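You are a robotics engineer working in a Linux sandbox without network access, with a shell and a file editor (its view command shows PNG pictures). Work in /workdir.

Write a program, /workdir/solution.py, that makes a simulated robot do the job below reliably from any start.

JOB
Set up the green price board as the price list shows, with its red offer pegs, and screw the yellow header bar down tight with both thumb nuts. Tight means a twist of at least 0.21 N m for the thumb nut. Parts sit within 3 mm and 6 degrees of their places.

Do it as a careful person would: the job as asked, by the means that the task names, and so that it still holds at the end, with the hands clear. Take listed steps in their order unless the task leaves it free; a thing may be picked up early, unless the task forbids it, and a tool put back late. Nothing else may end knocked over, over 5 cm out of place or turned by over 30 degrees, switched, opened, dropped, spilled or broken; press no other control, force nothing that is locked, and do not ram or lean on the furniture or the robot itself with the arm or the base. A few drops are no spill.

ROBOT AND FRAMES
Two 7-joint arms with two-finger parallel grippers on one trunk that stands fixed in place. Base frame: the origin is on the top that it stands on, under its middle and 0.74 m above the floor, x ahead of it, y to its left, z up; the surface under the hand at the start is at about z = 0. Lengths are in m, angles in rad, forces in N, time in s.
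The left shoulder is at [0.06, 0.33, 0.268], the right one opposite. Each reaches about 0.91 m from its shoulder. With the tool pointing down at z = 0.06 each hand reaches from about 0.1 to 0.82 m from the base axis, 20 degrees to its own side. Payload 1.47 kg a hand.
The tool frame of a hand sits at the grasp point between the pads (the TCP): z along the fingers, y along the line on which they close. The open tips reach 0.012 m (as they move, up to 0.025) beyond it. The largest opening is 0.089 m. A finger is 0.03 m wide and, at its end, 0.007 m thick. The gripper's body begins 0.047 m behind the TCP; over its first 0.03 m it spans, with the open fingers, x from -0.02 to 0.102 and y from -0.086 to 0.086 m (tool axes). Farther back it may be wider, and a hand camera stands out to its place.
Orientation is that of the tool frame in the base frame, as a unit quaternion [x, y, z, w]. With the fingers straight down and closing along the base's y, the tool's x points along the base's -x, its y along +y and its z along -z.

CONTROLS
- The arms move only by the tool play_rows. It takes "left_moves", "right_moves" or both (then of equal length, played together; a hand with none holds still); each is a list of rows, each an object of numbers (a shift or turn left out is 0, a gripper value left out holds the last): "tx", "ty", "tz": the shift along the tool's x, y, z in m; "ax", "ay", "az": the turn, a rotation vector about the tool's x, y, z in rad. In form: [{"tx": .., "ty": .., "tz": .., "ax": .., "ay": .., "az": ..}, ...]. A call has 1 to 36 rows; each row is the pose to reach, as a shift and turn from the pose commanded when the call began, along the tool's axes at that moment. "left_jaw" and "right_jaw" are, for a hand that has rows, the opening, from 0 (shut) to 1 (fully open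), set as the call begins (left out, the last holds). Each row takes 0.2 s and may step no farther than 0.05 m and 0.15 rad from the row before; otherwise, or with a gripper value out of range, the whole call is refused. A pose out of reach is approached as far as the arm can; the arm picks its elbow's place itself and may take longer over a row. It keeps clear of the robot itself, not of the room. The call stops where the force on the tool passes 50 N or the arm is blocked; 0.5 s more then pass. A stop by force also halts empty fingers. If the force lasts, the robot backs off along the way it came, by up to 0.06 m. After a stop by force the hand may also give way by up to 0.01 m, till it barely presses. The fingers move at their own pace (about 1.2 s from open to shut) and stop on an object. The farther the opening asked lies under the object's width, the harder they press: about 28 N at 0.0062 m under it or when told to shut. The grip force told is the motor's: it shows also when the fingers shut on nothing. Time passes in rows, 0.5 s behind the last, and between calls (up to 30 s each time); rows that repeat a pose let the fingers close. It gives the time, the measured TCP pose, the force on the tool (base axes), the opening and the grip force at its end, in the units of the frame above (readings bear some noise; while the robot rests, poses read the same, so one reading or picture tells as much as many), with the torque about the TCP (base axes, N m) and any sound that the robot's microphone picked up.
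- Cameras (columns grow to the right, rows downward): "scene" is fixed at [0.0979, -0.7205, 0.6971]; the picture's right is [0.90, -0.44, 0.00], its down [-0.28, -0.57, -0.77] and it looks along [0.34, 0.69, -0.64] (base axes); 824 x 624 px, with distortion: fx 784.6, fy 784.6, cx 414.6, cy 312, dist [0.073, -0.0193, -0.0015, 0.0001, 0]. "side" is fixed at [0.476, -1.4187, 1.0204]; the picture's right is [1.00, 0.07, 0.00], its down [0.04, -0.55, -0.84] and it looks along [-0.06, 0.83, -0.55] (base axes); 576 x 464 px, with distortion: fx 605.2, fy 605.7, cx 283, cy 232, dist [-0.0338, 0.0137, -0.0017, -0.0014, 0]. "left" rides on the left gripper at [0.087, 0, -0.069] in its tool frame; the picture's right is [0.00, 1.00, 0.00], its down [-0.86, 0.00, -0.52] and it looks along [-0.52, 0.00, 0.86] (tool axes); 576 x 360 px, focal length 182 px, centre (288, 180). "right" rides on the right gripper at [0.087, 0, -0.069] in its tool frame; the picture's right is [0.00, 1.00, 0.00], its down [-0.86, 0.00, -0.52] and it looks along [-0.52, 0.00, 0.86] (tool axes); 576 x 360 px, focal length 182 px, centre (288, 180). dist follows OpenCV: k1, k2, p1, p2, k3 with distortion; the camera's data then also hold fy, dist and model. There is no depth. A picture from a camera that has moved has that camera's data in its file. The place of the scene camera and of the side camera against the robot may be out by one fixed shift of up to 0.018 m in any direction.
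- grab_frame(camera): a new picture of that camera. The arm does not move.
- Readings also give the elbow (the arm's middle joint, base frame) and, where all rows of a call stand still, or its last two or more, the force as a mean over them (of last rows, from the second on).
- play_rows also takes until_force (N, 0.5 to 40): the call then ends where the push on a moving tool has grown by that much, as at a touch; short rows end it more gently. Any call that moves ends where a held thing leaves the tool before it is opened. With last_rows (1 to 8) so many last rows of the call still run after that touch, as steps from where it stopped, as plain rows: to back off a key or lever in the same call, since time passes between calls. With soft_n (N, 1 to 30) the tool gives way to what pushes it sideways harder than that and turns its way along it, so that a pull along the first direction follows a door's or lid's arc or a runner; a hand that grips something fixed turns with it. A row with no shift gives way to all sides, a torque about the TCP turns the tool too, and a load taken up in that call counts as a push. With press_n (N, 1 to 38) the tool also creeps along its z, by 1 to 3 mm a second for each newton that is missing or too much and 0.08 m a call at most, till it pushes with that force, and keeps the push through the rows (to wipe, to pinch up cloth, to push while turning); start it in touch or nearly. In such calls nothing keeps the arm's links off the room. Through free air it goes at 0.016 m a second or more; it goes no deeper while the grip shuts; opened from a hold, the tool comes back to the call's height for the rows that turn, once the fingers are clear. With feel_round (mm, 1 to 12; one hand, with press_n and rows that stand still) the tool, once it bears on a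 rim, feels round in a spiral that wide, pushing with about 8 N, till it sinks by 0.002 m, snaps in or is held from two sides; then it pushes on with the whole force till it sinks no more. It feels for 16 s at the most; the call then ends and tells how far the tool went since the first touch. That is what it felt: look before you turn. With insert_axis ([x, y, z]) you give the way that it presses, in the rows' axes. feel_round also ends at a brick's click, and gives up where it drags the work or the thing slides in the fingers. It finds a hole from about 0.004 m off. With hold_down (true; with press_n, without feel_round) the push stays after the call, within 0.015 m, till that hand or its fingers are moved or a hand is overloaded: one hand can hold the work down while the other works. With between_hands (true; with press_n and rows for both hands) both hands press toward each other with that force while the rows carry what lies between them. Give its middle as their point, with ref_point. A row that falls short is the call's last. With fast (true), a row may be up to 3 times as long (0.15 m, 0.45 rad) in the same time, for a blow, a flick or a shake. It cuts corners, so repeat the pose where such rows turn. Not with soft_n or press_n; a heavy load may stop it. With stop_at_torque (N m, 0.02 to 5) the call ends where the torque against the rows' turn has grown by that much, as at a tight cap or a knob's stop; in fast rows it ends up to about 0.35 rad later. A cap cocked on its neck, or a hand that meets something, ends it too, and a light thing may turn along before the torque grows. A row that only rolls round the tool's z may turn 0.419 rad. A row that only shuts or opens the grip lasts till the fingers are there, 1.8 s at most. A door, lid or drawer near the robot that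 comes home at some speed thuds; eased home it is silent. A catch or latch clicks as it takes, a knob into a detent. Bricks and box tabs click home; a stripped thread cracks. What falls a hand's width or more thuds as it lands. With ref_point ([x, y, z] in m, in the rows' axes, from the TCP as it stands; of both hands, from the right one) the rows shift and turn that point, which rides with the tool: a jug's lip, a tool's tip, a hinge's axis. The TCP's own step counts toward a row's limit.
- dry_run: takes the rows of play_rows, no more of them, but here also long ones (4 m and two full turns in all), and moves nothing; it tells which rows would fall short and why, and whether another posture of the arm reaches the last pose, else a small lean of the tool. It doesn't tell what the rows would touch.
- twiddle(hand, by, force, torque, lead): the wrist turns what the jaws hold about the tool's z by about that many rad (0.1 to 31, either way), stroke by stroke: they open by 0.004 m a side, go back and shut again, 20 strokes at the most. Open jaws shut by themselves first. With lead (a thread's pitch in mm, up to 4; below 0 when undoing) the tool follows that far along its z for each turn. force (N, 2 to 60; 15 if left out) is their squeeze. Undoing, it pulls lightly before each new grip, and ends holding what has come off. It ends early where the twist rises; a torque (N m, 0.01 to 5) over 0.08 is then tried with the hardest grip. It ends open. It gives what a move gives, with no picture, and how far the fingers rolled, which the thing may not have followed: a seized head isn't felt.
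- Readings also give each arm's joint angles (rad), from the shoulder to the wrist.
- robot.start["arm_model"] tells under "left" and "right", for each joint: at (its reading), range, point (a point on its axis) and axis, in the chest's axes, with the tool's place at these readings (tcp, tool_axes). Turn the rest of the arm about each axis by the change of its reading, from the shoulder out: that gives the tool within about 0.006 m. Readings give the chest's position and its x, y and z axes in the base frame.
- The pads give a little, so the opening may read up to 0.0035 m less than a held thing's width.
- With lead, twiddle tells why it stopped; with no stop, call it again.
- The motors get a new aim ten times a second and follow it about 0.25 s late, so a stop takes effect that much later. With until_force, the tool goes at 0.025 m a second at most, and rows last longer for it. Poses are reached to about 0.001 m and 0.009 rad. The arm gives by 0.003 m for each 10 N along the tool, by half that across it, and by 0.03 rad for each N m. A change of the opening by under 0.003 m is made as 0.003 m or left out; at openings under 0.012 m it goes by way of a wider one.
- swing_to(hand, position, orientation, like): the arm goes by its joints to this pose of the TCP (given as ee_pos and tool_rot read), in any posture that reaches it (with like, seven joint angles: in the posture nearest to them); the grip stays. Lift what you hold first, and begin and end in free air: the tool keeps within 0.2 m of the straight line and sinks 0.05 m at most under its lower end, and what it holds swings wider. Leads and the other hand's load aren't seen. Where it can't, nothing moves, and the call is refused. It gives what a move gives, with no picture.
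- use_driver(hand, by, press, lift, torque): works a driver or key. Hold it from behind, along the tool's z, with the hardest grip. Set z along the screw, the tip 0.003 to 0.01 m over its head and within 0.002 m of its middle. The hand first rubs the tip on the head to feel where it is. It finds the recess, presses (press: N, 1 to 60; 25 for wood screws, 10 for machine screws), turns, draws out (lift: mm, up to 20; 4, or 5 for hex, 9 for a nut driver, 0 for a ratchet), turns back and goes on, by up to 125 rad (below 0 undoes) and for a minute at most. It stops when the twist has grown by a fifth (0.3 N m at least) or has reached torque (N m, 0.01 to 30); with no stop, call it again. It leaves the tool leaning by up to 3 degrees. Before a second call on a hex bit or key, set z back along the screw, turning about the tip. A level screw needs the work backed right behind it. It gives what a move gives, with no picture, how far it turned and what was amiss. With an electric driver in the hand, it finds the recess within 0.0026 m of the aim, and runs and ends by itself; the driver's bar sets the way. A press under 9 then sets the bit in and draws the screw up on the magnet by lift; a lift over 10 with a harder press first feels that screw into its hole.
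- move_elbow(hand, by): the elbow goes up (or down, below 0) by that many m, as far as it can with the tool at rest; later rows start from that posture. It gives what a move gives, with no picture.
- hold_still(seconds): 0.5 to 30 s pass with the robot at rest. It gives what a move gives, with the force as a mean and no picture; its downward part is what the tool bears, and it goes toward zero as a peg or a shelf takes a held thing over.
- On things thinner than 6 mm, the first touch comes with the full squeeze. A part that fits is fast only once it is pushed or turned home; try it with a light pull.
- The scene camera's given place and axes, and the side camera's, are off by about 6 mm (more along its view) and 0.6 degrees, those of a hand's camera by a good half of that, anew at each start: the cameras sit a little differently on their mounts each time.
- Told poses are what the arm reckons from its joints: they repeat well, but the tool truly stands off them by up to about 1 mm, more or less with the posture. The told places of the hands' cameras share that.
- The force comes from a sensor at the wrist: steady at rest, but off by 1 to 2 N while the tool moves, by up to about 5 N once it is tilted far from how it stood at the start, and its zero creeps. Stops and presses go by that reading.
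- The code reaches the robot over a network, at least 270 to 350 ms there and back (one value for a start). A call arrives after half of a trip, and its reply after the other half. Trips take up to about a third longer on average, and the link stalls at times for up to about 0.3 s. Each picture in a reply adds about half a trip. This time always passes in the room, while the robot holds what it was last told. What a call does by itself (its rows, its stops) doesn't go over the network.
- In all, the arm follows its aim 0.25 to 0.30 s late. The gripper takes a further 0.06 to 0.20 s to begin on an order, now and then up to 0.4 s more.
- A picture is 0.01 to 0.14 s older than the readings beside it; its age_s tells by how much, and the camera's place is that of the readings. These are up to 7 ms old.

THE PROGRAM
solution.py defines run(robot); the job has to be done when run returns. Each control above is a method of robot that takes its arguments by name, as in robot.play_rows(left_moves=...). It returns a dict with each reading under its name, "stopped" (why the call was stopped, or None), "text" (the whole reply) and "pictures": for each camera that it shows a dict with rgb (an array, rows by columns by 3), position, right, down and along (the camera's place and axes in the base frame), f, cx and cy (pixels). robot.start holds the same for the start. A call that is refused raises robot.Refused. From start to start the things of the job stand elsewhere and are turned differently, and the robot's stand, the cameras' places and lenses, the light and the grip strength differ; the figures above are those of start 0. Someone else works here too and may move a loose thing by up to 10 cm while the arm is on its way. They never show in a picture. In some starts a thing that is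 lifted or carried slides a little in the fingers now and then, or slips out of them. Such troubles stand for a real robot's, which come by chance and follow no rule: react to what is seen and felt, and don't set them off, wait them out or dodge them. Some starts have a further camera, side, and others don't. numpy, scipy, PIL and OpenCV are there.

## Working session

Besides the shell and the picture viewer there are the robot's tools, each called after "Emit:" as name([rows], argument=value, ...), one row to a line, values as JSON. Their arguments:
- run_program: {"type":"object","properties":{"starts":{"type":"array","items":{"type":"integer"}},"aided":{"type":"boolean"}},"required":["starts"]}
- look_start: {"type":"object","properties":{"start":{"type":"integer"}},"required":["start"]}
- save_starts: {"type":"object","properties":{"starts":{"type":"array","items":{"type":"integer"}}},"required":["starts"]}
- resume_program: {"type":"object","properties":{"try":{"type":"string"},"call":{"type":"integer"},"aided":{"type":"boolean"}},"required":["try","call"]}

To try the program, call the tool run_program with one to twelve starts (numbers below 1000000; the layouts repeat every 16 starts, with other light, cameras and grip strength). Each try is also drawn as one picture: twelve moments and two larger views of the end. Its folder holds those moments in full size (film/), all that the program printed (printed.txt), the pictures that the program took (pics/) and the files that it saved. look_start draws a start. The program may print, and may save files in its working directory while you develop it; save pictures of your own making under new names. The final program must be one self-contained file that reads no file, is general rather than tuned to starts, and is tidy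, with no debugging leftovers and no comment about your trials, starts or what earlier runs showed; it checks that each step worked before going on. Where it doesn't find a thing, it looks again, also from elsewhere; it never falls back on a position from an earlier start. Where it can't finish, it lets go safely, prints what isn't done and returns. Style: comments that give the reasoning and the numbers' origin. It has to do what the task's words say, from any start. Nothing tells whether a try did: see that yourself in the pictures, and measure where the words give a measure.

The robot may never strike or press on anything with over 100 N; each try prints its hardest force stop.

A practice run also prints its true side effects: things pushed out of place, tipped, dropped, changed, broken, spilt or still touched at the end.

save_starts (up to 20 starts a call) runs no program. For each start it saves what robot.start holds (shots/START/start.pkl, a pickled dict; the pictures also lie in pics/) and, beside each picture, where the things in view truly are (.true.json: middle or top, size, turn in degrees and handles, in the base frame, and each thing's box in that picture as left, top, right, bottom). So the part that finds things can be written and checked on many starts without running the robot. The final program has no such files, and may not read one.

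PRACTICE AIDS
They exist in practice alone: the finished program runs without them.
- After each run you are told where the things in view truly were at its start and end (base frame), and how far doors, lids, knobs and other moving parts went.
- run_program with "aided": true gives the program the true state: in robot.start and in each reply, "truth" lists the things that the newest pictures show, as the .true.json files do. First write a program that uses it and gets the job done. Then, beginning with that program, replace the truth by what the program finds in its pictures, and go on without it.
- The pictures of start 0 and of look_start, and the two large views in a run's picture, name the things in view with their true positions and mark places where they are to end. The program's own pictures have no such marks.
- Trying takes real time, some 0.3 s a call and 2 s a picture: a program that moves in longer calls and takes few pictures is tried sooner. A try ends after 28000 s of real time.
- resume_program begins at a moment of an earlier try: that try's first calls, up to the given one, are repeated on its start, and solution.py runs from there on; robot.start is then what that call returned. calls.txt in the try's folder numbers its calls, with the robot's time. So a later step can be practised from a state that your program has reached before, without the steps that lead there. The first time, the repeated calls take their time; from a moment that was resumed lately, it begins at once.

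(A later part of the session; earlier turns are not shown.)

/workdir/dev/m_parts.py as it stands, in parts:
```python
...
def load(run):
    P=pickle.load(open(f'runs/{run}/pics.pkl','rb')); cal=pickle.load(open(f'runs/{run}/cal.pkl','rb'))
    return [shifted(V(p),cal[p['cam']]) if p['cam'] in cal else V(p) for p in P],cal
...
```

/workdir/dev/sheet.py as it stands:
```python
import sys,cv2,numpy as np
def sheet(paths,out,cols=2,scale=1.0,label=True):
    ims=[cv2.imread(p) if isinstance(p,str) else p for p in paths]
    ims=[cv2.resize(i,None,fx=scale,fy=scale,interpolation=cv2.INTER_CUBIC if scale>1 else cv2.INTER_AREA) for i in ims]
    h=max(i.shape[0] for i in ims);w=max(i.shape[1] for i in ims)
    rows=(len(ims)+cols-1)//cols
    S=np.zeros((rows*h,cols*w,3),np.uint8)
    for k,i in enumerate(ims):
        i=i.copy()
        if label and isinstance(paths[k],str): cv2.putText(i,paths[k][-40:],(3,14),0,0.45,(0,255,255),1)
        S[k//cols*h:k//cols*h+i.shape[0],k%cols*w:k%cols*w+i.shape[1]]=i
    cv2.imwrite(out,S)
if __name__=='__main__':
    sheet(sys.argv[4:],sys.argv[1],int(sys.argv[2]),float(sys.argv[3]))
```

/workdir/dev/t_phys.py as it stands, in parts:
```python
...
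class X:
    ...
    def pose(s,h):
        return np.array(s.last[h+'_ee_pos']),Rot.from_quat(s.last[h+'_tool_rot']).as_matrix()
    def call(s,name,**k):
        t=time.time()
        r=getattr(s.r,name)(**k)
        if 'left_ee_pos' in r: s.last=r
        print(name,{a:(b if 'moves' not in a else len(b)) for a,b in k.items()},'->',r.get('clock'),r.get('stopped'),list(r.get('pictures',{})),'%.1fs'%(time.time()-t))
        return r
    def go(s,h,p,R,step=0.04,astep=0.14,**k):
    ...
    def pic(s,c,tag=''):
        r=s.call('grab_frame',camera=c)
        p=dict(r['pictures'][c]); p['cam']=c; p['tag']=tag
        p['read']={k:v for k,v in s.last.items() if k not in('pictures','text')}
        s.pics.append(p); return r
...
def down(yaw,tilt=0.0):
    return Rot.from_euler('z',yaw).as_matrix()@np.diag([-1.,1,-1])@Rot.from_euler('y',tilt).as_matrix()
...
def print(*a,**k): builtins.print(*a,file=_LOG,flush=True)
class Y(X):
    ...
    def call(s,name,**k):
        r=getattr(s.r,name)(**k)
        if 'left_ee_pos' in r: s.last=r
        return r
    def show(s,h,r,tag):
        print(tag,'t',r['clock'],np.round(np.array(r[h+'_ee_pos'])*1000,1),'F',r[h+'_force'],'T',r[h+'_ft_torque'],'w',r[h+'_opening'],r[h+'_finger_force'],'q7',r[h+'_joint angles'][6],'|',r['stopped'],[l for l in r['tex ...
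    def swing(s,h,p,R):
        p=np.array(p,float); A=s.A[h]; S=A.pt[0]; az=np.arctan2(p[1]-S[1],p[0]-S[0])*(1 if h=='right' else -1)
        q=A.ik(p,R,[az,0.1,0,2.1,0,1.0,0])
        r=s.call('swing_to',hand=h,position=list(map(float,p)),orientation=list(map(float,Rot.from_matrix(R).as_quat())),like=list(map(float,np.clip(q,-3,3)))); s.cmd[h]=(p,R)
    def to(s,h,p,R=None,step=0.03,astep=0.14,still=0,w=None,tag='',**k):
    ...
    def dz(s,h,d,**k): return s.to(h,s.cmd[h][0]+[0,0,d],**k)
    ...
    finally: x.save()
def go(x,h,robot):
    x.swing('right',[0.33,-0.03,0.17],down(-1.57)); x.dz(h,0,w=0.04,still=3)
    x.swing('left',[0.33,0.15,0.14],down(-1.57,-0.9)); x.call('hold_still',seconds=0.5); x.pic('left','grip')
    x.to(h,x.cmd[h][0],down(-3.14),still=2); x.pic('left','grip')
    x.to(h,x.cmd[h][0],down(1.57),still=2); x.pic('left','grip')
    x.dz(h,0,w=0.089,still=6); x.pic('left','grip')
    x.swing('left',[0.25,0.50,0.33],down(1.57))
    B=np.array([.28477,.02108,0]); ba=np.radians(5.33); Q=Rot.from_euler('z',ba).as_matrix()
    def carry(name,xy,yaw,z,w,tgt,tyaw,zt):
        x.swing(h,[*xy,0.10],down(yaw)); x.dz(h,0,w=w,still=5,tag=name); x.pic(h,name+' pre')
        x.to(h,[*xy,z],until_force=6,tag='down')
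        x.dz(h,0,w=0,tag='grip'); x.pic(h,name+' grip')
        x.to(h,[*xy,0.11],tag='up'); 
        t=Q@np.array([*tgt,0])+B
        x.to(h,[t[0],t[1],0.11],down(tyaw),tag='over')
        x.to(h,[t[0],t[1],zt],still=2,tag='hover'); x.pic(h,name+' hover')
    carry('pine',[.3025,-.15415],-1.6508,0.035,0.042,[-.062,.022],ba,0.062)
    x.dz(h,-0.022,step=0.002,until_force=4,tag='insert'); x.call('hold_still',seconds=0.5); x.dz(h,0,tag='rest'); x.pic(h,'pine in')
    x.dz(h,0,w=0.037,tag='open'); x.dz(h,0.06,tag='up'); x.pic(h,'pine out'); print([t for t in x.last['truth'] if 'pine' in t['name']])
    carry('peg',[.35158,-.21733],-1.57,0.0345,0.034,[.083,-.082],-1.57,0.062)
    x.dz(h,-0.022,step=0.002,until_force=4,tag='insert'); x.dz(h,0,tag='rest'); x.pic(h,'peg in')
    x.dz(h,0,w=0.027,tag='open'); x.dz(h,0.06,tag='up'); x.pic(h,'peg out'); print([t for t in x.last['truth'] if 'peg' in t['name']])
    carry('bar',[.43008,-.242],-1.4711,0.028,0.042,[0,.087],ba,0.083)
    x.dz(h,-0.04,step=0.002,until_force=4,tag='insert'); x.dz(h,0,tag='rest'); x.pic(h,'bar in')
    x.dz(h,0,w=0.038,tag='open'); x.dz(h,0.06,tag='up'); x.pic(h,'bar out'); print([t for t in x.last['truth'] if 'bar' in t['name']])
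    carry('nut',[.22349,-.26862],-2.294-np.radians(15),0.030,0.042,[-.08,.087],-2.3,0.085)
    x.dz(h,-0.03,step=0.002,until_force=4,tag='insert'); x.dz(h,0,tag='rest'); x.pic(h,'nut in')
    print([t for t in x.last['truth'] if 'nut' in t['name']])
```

View /workdir/start0/pics/000_scene.png

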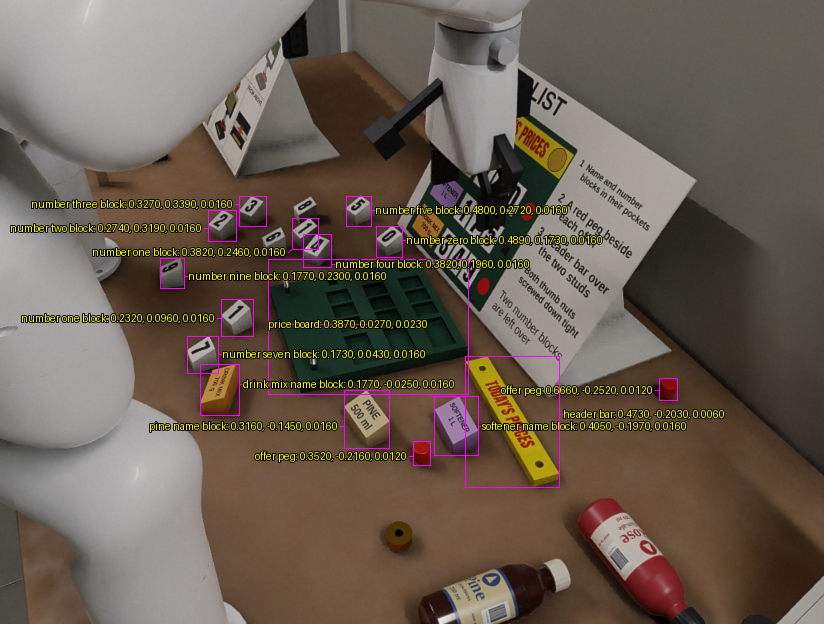

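```bash
cd /workdir; cat runs/008_start8/log.txt | cut -c1-260; cat runs/008_start8/calls.txt | cut -c1-150 | tail -50; python -c "
import sys; sys.path.insert(0,'dev')
import pickle,cv2
from sheet import sheet
P=pickle.load(open('runs/008_start8/pics.pkl','rb'))
def im(p):
    i=cv2.cvtColor(p['rgb'],cv2.COLOR_RGB2BGR).copy(); cv2.putText(i,p['tag'],(3,14),0,0.5,(0,255,255),1); return i
sheet([im(p) for p in P if p['tag']=='grip'],'view/a.png',2,1.4)
sheet([im(p) for p in P if p['tag']!='grip'][:10],'view/b.png',3,1)
sheet([im(p) for p in P if p['tag']!='grip'][10:],'view/c.png',3,1)
"
```

```text
 t 5.6 [330.2 -30.  169.9] F [-0.1, 0.1, -0.1] T [-0.02, -0.01, 0.0] w 0.0396 0.2 q7 -0.738 | None []
 t 16.1 [330.5 -30.2 169.7] F [-0.2, -0.2, 0.2] T [0.02, -0.03, 0.0] w 0.0396 0.1 q7 0.812 | None []
 t 20.3 [329.6 -30.  169.7] F [-0.5, 0.1, 0.3] T [-0.02, -0.06, 0.0] w 0.0396 0.0 q7 2.368 | None []
 t 23.9 [329.6 -30.1 169.6] F [-0.6, 0.0, 0.4] T [-0.01, -0.08, 0.01] w 0.0888 0.1 q7 2.368 | None []
pine t 36.5 [ 302.6 -154.5  100.1] F [-0.2, -0.4, 0.2] T [0.05, -0.02, 0.0] w 0.042 0.1 q7 -0.866 | None []
down t 40.5 [ 302.4 -154.3   35. ] F [-0.2, -0.2, 0.4] T [0.02, -0.02, -0.01] w 0.042 0.1 q7 -0.866 | None []
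grip t 42.2 [ 302.3 -154.3   35.2] F [-0.2, -0.2, 0.5] T [0.01, -0.01, -0.01] w 0.03 27.4 q7 -0.866 | None []
up t 44.2 [ 302.1 -154.5  110.3] F [0.0, -0.4, -0.1] T [0.06, 0.0, 0.0] w 0.03 28.1 q7 -0.867 | None []
over t 47.6 [220.9  37.5 109.3] F [-0.2, 0.1, 0.2] T [-0.01, -0.02, 0.0] w 0.03 27.8 q7 -2.08 | None []
hover t 49.3 [221.1  37.   62.1] F [-0.2, -0.1, 0.0] T [0.01, -0.03, 0.0] w 0.03 27.5 q7 -2.061 | None []
insert t 52.1 [221.1  37.2  53.2] F [0.1, 0.0, 1.0] T [-0.02, 0.03, 0.01] w 0.03 28.3 q7 -2.056 | stopped in row 7 (right hand): the force on the tool changed by as much as was asked; the commanded pose now lies on the row's line, as far along as the tool got 
rest t 54.6 [221.   37.3  53.2] F [-0.1, 0.0, 0.8] T [-0.01, 0.01, 0.01] w 0.03 28.0 q7 -2.056 | None []
open t 56.4 [221.   37.2  53.1] F [-0.1, 0.3, 0.3] T [-0.04, 0.0, 0.01] w 0.0368 0.1 q7 -2.056 | None []
up t 57.7 [220.9  36.8 113.1] F [-0.5, -0.3, -0.4] T [0.03, -0.07, 0.0] w 0.0368 0.1 q7 -2.082 | None []
[{'name': 'pine name block', 'centre': [0.218, 0.037, 0.031], 'size': [0.056, 0.03, 0.032], 'yaw': 6.0, 'tilt': 8, 'foot_top_z': [0.011, 0.051]}]
peg t 62.3 [ 351.8 -217.6   99.6] F [0.0, 0.1, 0.3] T [-0.02, 0.0, 0.0] w 0.0341 0.1 q7 -1.203 | None []
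down t 66.4 [ 351.  -217.6   34.4] F [-0.2, -0.2, 0.0] T [0.03, -0.02, 0.01] w 0.0341 0.0 q7 -1.208 | None []
grip t 68.0 [ 351.  -217.6   34.5] F [-0.2, -0.1, 0.2] T [0.01, -0.01, 0.0] w 0.0189 27.6 q7 -1.208 | None []
up t 70.2 [ 351.5 -217.5  109.9] F [-0.3, 0.0, 0.0] T [-0.01, -0.05, 0.01] w 0.0189 28.4 q7 -1.203 | None []
over t 72.3 [375.1 -52.6 109.7] F [0.1, 0.4, 0.2] T [-0.07, 0.02, 0.01] w 0.0189 27.9 q7 -0.848 | None []
hover t 74.0 [374.2 -53.   61.7] F [-0.4, -0.1, -0.2] T [0.01, -0.05, 0.0] w 0.0189 28.3 q7 -0.819 | None []
insert t 77.5 [375.8 -52.5  45.5] F [0.9, -0.3, 1.0] T [0.05, -0.04, 0.0] w 0.0189 27.4 q7 -0.805 | stopped in row 11 (right hand): the force on the tool changed by as much as was asked; the commanded pose now lies on the row's line, as far along as the tool g
rest t 78.6 [375.7 -52.6  45.6] F [2.5, 0.0, -0.4] T [0.06, -0.08, 0.0] w 0.0189 28.1 q7 -0.803 | None []
open t 80.6 [374.9 -52.9  45.5] F [0.1, -0.4, 0.4] T [0.05, 0.02, 0.0] w 0.0276 0.0 q7 -0.803 | None []
up t 81.9 [374.9 -52.7 106.1] F [-0.1, -0.3, 0.3] T [0.04, 0.0, 0.0] w 0.0276 0.1 q7 -0.845 | None []
[{'name': 'offer peg', 'centre': [0.068, -0.082, 0.012], 'size': [0.019, 0.019, 0.024], 'yaw': -153.0, 'tilt': 0, 'foot_top_z': [0.0, 0.024]}, {'name': 'offer peg', 'centre': [0.376, -0.052, 0.023], 'size': [0.019, 0.019, 0.024], 'yaw': -100.0, 'tilt': 0, 'foo
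bar t 88.2 [ 429.7 -242.2   99.7] F [-0.2, -0.4, 0.1] T [0.06, -0.02, 0.0] w 0.0416 0.1 q7 -1.431 | None []
down t 92.5 [ 430.1 -242.3   27.7] F [-0.2, -0.1, 0.2] T [0.01, -0.03, 0.01] w 0.0416 0.0 q7 -1.44 | None []
grip t 94.2 [ 430.1 -242.2   28.1] F [-0.5, 0.0, 0.9] T [-0.15, -0.03, -0.03] w 0.03 28.0 q7 -1.44 | None []
up t 96.1 [ 429.6 -242.4  110. ] F [0.0, 0.1, -0.2] T [-0.04, 0.01, 0.01] w 0.03 27.7 q7 -1.431 | None []
over t 99.8 [276.7 108.2 109.8] F [0.1, -0.1, -0.3] T [0.02, 0.02, 0.0] w 0.03 28.1 q7 -2.028 | None []
hover t 101.2 [276.9 107.4  82.6] F [-0.4, -0.3, -0.5] T [0.04, -0.04, 0.0] w 0.03 27.8 q7 -2.002 | None []
insert t 105.7 [277.6 107.4  56. ] F [1.5, 0.5, -0.6] T [-0.04, -0.02, 0.01] w 0.03 27.9 q7 -1.972 | stopped in row 15 (right hand): the force on the tool changed by as much as was asked; the commanded pose now lies on the row's line, as far along as the tool 
rest t 106.8 [277.6 107.4  57. ] F [2.3, 0.3, -0.9] T [0.07, -0.06, 0.03] w 0.03 27.6 q7 -1.974 | None []
open t 108.8 [276.8 107.4  56.6] F [0.0, -0.3, -0.1] T [0.05, 0.0, 0.0] w 0.038 0.0 q7 -1.972 | None []
up t 110.0 [276.7 107.3 116.1] F [-0.3, 0.0, -0.1] T [-0.01, -0.04, 0.01] w 0.038 0.0 q7 -2.028 | None []
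[{'name': 'header bar', 'centre': [0.277, 0.107, 0.034], 'size': [0.196, 0.03, 0.012], 'yaw': 5.0, 'tilt': 0, 'foot_top_z': [0.028, 0.04]}]
nut t 118.2 [ 223.6 -268.2   99.7] F [0.2, 0.1, -0.1] T [-0.02, 0.04, 0.0] w 0.042 0.1 q7 2.0 | None []
down t 122.8 [ 223.6 -268.2   30.5] F [-0.4, 0.2, 0.2] T [-0.03, -0.05, 0.01] w 0.042 0.0 q7 2.398 | None []
grip t 124.4 [ 223.7 -268.3   30.6] F [-0.3, 0.0, 0.5] T [-0.02, -0.05, 0.0] w 0.0268 27.6 q7 2.398 | None []
up t 126.5 [ 223.  -268.   110.1] F [0.3, 0.1, -0.4] T [-0.02, 0.05, -0.01] w 0.0268 28.2 q7 2.224 | None []
over t 129.9 [197.4 100.4 110. ] F [-0.1, -0.1, -0.5] T [0.03, -0.02, 0.01] w 0.0268 28.6 q7 2.826 | None []
hover t 131.4 [197.1 100.3  85. ] F [-0.1, 0.2, -0.3] T [-0.03, -0.02, 0.01] w 0.0268 27.9 q7 2.813 | None []
insert t 134.8 [197.3 100.6  70.3] F [-0.1, 0.0, 0.8] T [-0.04, 0.02, 0.01] w 0.0268 27.6 q7 2.796 | stopped in row 10 (right hand): the force on the tool changed by as much as was asked; the commanded pose now lies on the row's line, as far along as the tool 
rest t 135.9 [197.4 100.6  70.3] F [0.0, 0.0, 0.5] T [-0.02, 0.05, 0.01] w 0.0268 28.0 q7 2.796 | None []
[]
25 54.6 s play_rows
26 54.9 s grab_frame
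27 56.4 s play_rows
28 57.7 s play_rows
29 58.0 s grab_frame
30 60.3 s swing_to
31 62.3 s play_rows
32 62.7 s grab_frame
33 66.4 s play_rows
34 68.0 s play_rows
35 68.4 s grab_frame
36 70.2 s play_rows
37 72.3 s play_rows
38 74.0 s play_rows
39 74.3 s grab_frame
40 77.5 s play_rows
41 78.6 s play_rows
42 78.9 s grab_frame
43 80.6 s play_rows
44 81.9 s play_rows
45 82.2 s grab_frame
46 84.9 s swing_to
47 88.2 s play_rows
48 88.5 s grab_frame
49 92.5 s play_rows
50 94.2 s play_rows
51 94.5 s grab_frame
52 96.1 s play_rows
53 99.8 s play_rows
54 101.2 s play_rows
55 101.6 s grab_frame
56 105.7 s play_rows
57 106.8 s play_rows
58 107.1 s grab_frame
59 108.8 s play_rows
60 110.0 s play_rows
61 110.4 s grab_frame
62 116.1 s swing_to
63 118.2 s play_rows
64 118.5 s grab_frame
65 122.8 s play_rows
66 124.4 s play_rows
67 124.8 s grab_frame
68 126.5 s play_rows
69 129.9 s play_rows
70 131.4 s play_rows
71 131.8 s grab_frame
72 134.8 s play_rows
73 135.9 s play_rows
74 136.2 s grab_frame
```

View /workdir/view/a.png

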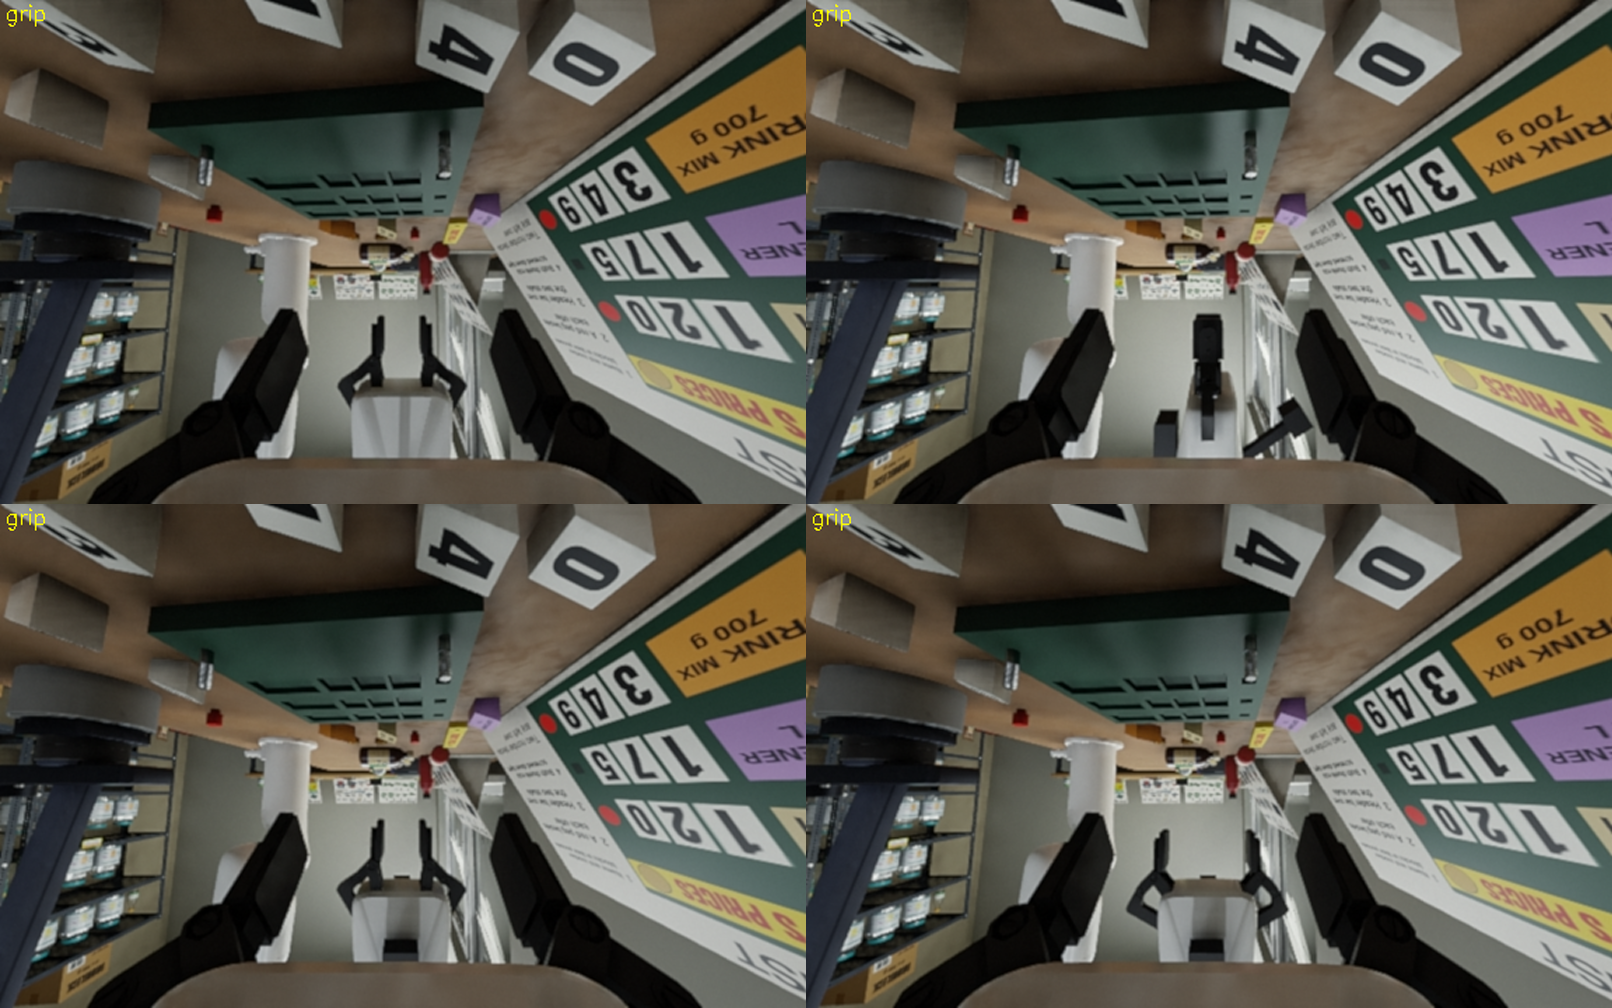

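View /workdir/view/b.png

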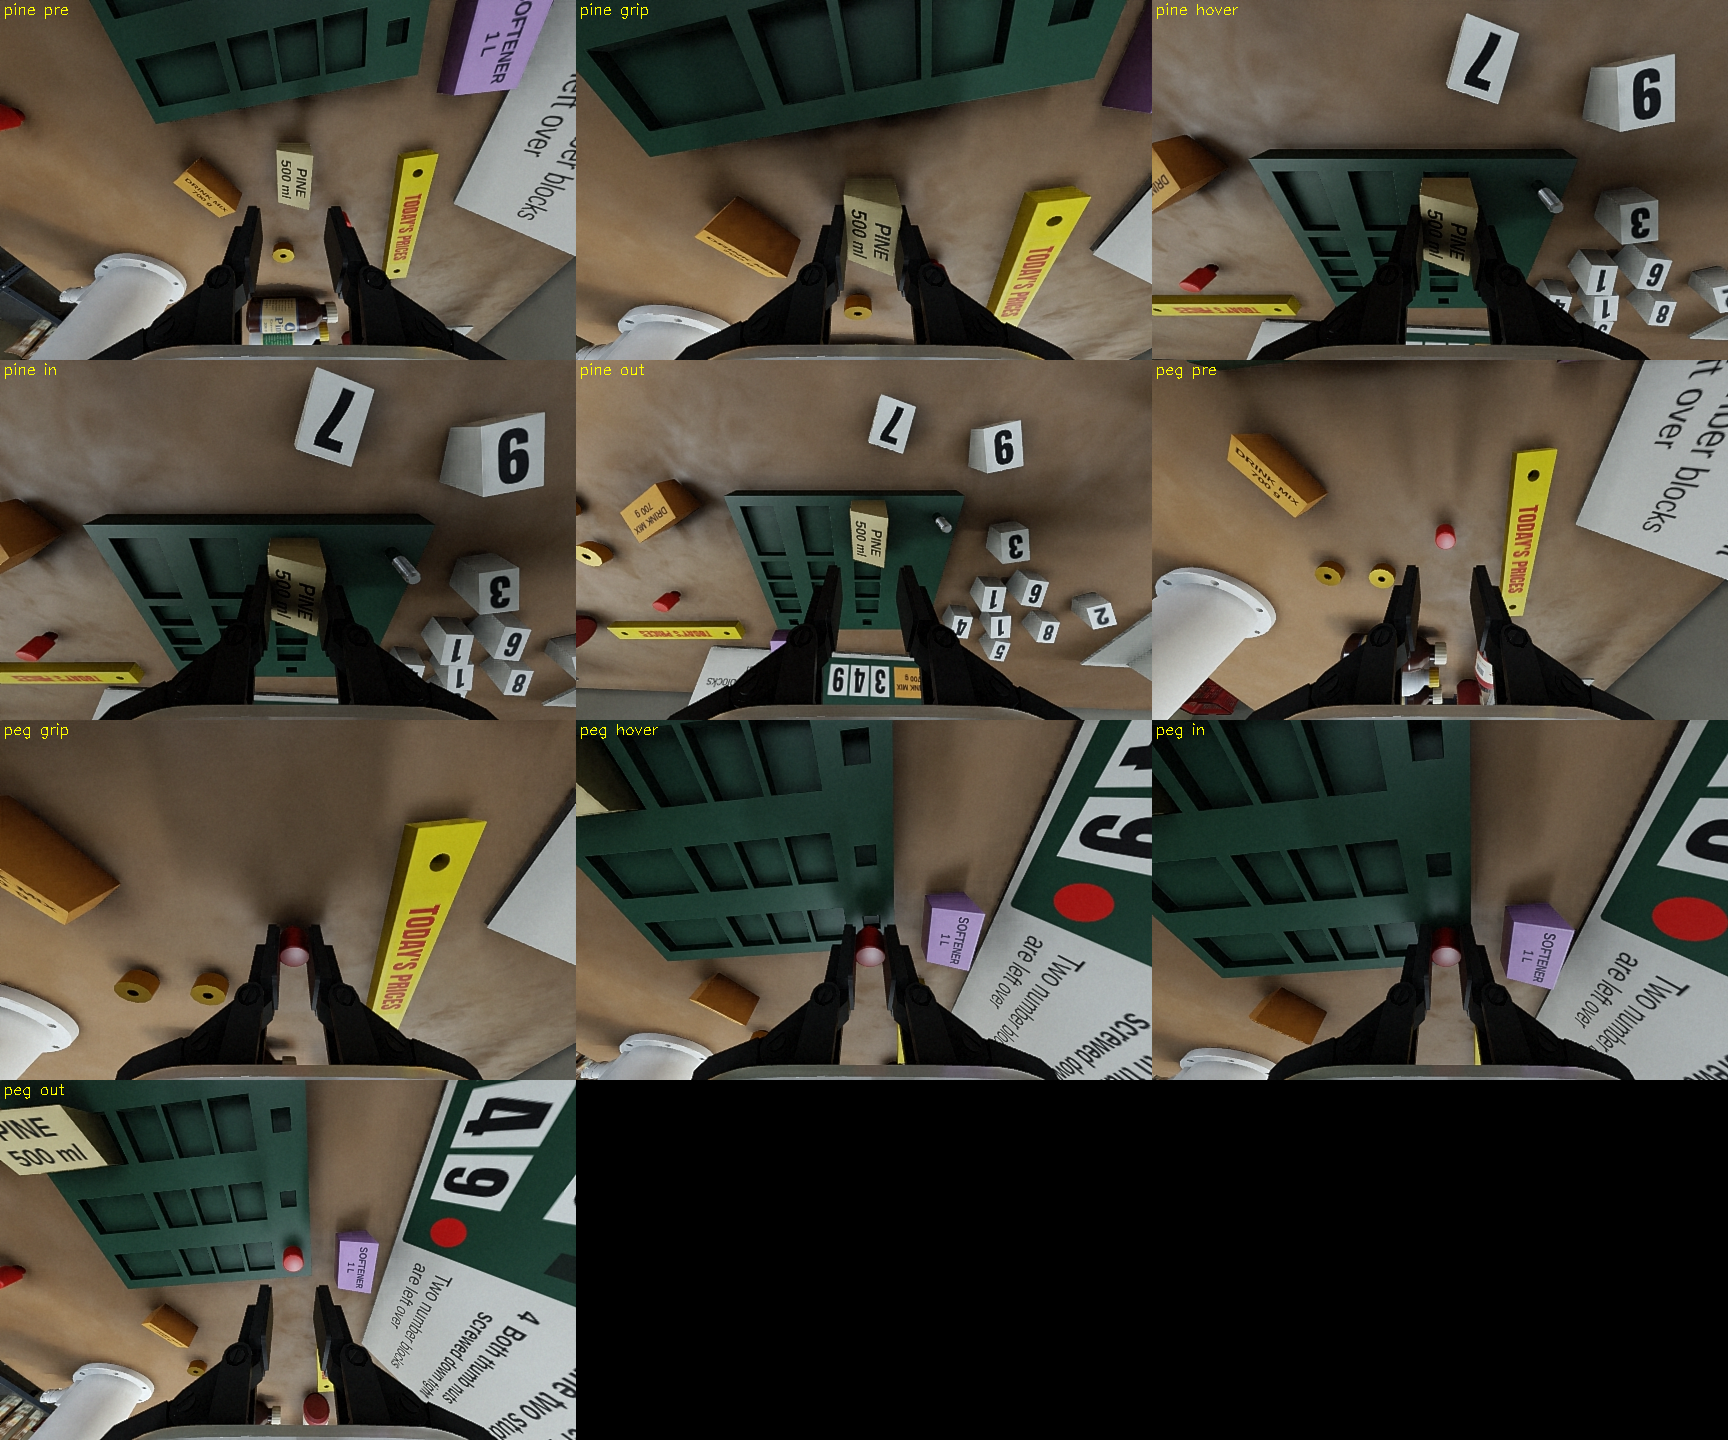

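View /workdir/view/c.png

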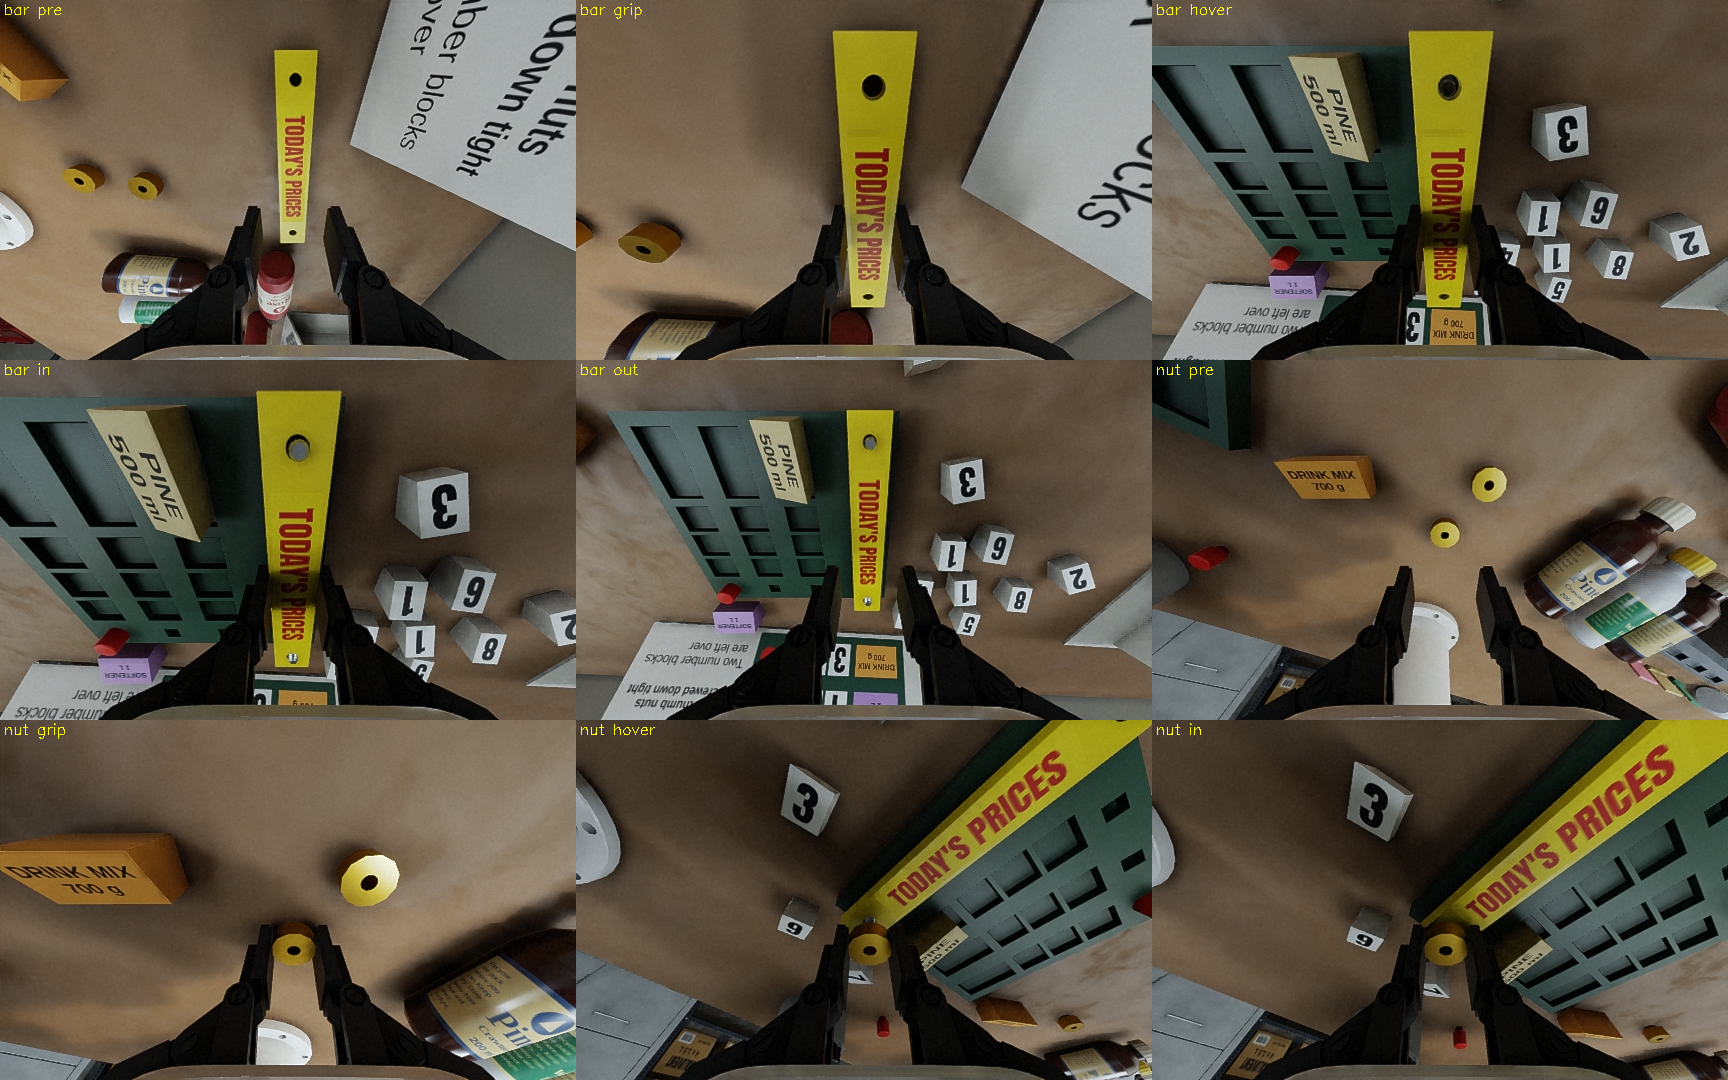

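```bash
cd /workdir; python - <<'E'
s=open('dev/t_phys.py').read()
head=s[:s.index('def go(x,h,robot):')]
open('dev/head.py','w').write(head)
body='''def go(x,h,robot):
    x.swing('left',[0.25,0.50,0.33],down(1.57))
    B=np.array([.28477,.02108,0]); ba=np.radians(5.33); Q=Rot.from_euler('z',ba).as_matrix()
    def tr(n): print([t for t in x.r.grab_frame(camera='scene')['truth'] if any(k in t['name'] for k in n)])
    def carry(name,xy,yaw,z,w,tgt,tyaw,zt):
        x.swing(h,[*xy,0.10],down(yaw)); x.dz(h,0,w=w,still=5,tag=name)
        x.to(h,[*xy,z],tag='down')
        x.dz(h,0,w=0,tag='grip')
        x.to(h,[*xy,0.11],tag='up'); 
        t=Q@np.array([*tgt,0])+B
        x.to(h,[t[0],t[1],0.11],down(tyaw),tag='over')
        x.to(h,[t[0],t[1],zt],still=2,tag='hover')
    def sync(): x.cmd[h]=(x.pose(h)[0],x.cmd[h][1])
    carry('pine',[.3025,-.15415],-1.6508,0.035,0.042,[-.062,.022],ba,0.058)
    p0,R0=x.cmd[h]
    for off,dy in(([0,0],0),([2,0],0),([0,1.5],0),([-1.5,-1.5],0.02)):
        x.swing(h,p0+[0,0,0.02],R0)
        x.to(h,p0+Q@np.r_[off,0]/1000,Rot.from_euler('z',dy).as_matrix()@R0,still=1,tag='off %s'%off)
        x.dz(h,-0.016,step=0.002,until_force=3,tag='insert')
        x.dz(h,0,press_n=8,feel_round=3,tag='feel'); sync()
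        x.dz(h,0,tag='rest'); 
        if off==[0,0]:
            x.dz(h,0.002,tag='ease'); c=x.cmd[h][0]
            for d in([1,0,0],[-1,0,0],[0,1,0],[0,-1,0]):
                x.to(h,c+Q@d*0.004,step=0.0003,until_force=2,tag='wall %s'%d); x.to(h,c,still=1,tag='back')
        tr(['pine','board'])
        if dy==0: x.dz(h,0.03,tag='out')
    x.dz(h,0,w=0.037,tag='open'); x.dz(h,0.06,tag='up'); tr(['pine'])
    carry('bar',[.43008,-.242],-1.4711,0.028,0.042,[0,.087],ba,0.080)
    x.dz(h,-0.04,step=0.002,until_force=4,tag='insert')
    x.dz(h,0,still=10,press_n=10,soft_n=2,tag='press'); sync(); x.dz(h,0,tag='rest'); tr(['bar','board'])
    x.dz(h,0,w=0.038,tag='open'); x.dz(h,0.06,tag='up'); tr(['bar'])
    carry('nut',[.22349,-.26862],-2.294-np.radians(15),0.030,0.042,[-.08,.087],-2.3,0.080)
    x.to(h,x.cmd[h][0],down(1.0),tag='turn'); x.to(h,x.cmd[h][0],down(0),still=2,tag='turn')
    x.dz(h,-0.03,step=0.002,until_force=4,tag='insert'); x.pic(h,'nut in')
    for by in(1.0,2.5,6.283,6.283):
        r=x.call('twiddle',hand=h,by=by,lead=1.25,torque=0.3); x.show(h,r,'twiddle %s'%by); print(r[h+'_tool_rot']); x.pic(h,'tw'); tr(['nut','board'])
'''
open('solution.py','w').write(head+body)
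E
```

```text
(no output)
```

Emit:
run_program(starts=[8], aided=true)

```text
start 8: the program ran to its end; ended at 187 s after 84 calls; force stops 0; side effects: none; picture: runs/009_start8/film.png
truly, at the start (base frame, m): price board middle [0.286, 0.022, 0.023], turned 5.0 degrees; pine name block middle [0.304, -0.154, 0.016], turned -95.0 degrees; number one block middle [0.349, 0.234, 0.016], turned -80.0 degrees; number two block middle [0.314, 0.354, 0.016], turned -58.0 degrees; number zero block middle [0.404, 0.174, 0.016], turned -98.0 degrees; offer peg middle [0.068, -0.082, 0.012], turned -153.0 degrees; softener name block middle [0.437, -0.063, 0.016], turned -84.0 degrees; number one block middle [0.296, 0.199, 0.016], turned -88.0 degrees; number seven block middle [0.13, 0.045, 0.016], turned -101.0 degrees; number five block middle [0.408, 0.262, 0.016], turned -100.0 degrees; drink mix name block middle [0.218, -0.165, 0.016], turned -56.0 degrees; number three block middle [0.22, 0.185, 0.016], turned -73.0 degrees; number four block middle [0.354, 0.18, 0.016], turned -94.0 degrees; number nine block middle [0.136, 0.131, 0.016], turned -73.0 degrees; offer peg middle [0.353, -0.217, 0.012], turned -98.0 degrees; header bar middle [0.432, -0.242, 0.006], turned -84.0 degrees
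truly, at the end (base frame, m): price board middle [0.283, 0.017, 0.023], turned 6.0 degrees; pine name block middle [0.218, 0.032, 0.027], turned 6.0 degrees; number one block middle [0.349, 0.234, 0.016], turned -80.0 degrees; number two block middle [0.314, 0.354, 0.016], turned -58.0 degrees; number zero block middle [0.404, 0.174, 0.016], turned -98.0 degrees; offer peg middle [0.068, -0.082, 0.012], turned -153.0 degrees; softener name block middle [0.437, -0.063, 0.016], turned -84.0 degrees; number one block middle [0.296, 0.199, 0.016], turned -88.0 degrees; number seven block middle [0.13, 0.045, 0.016], turned -101.0 degrees; number five block middle [0.408, 0.262, 0.016], turned -100.0 degrees; drink mix name block middle [0.218, -0.165, 0.016], turned -56.0 degrees; number three block middle [0.22, 0.185, 0.016], turned -73.0 degrees; number four block middle [0.354, 0.18, 0.016], turned -94.0 degrees; number nine block middle [0.136, 0.131, 0.016], turned -73.0 degrees; offer peg middle [0.353, -0.217, 0.012], turned -98.0 degrees; header bar middle [0.275, 0.123, 0.033], turned 6.0 degrees
```

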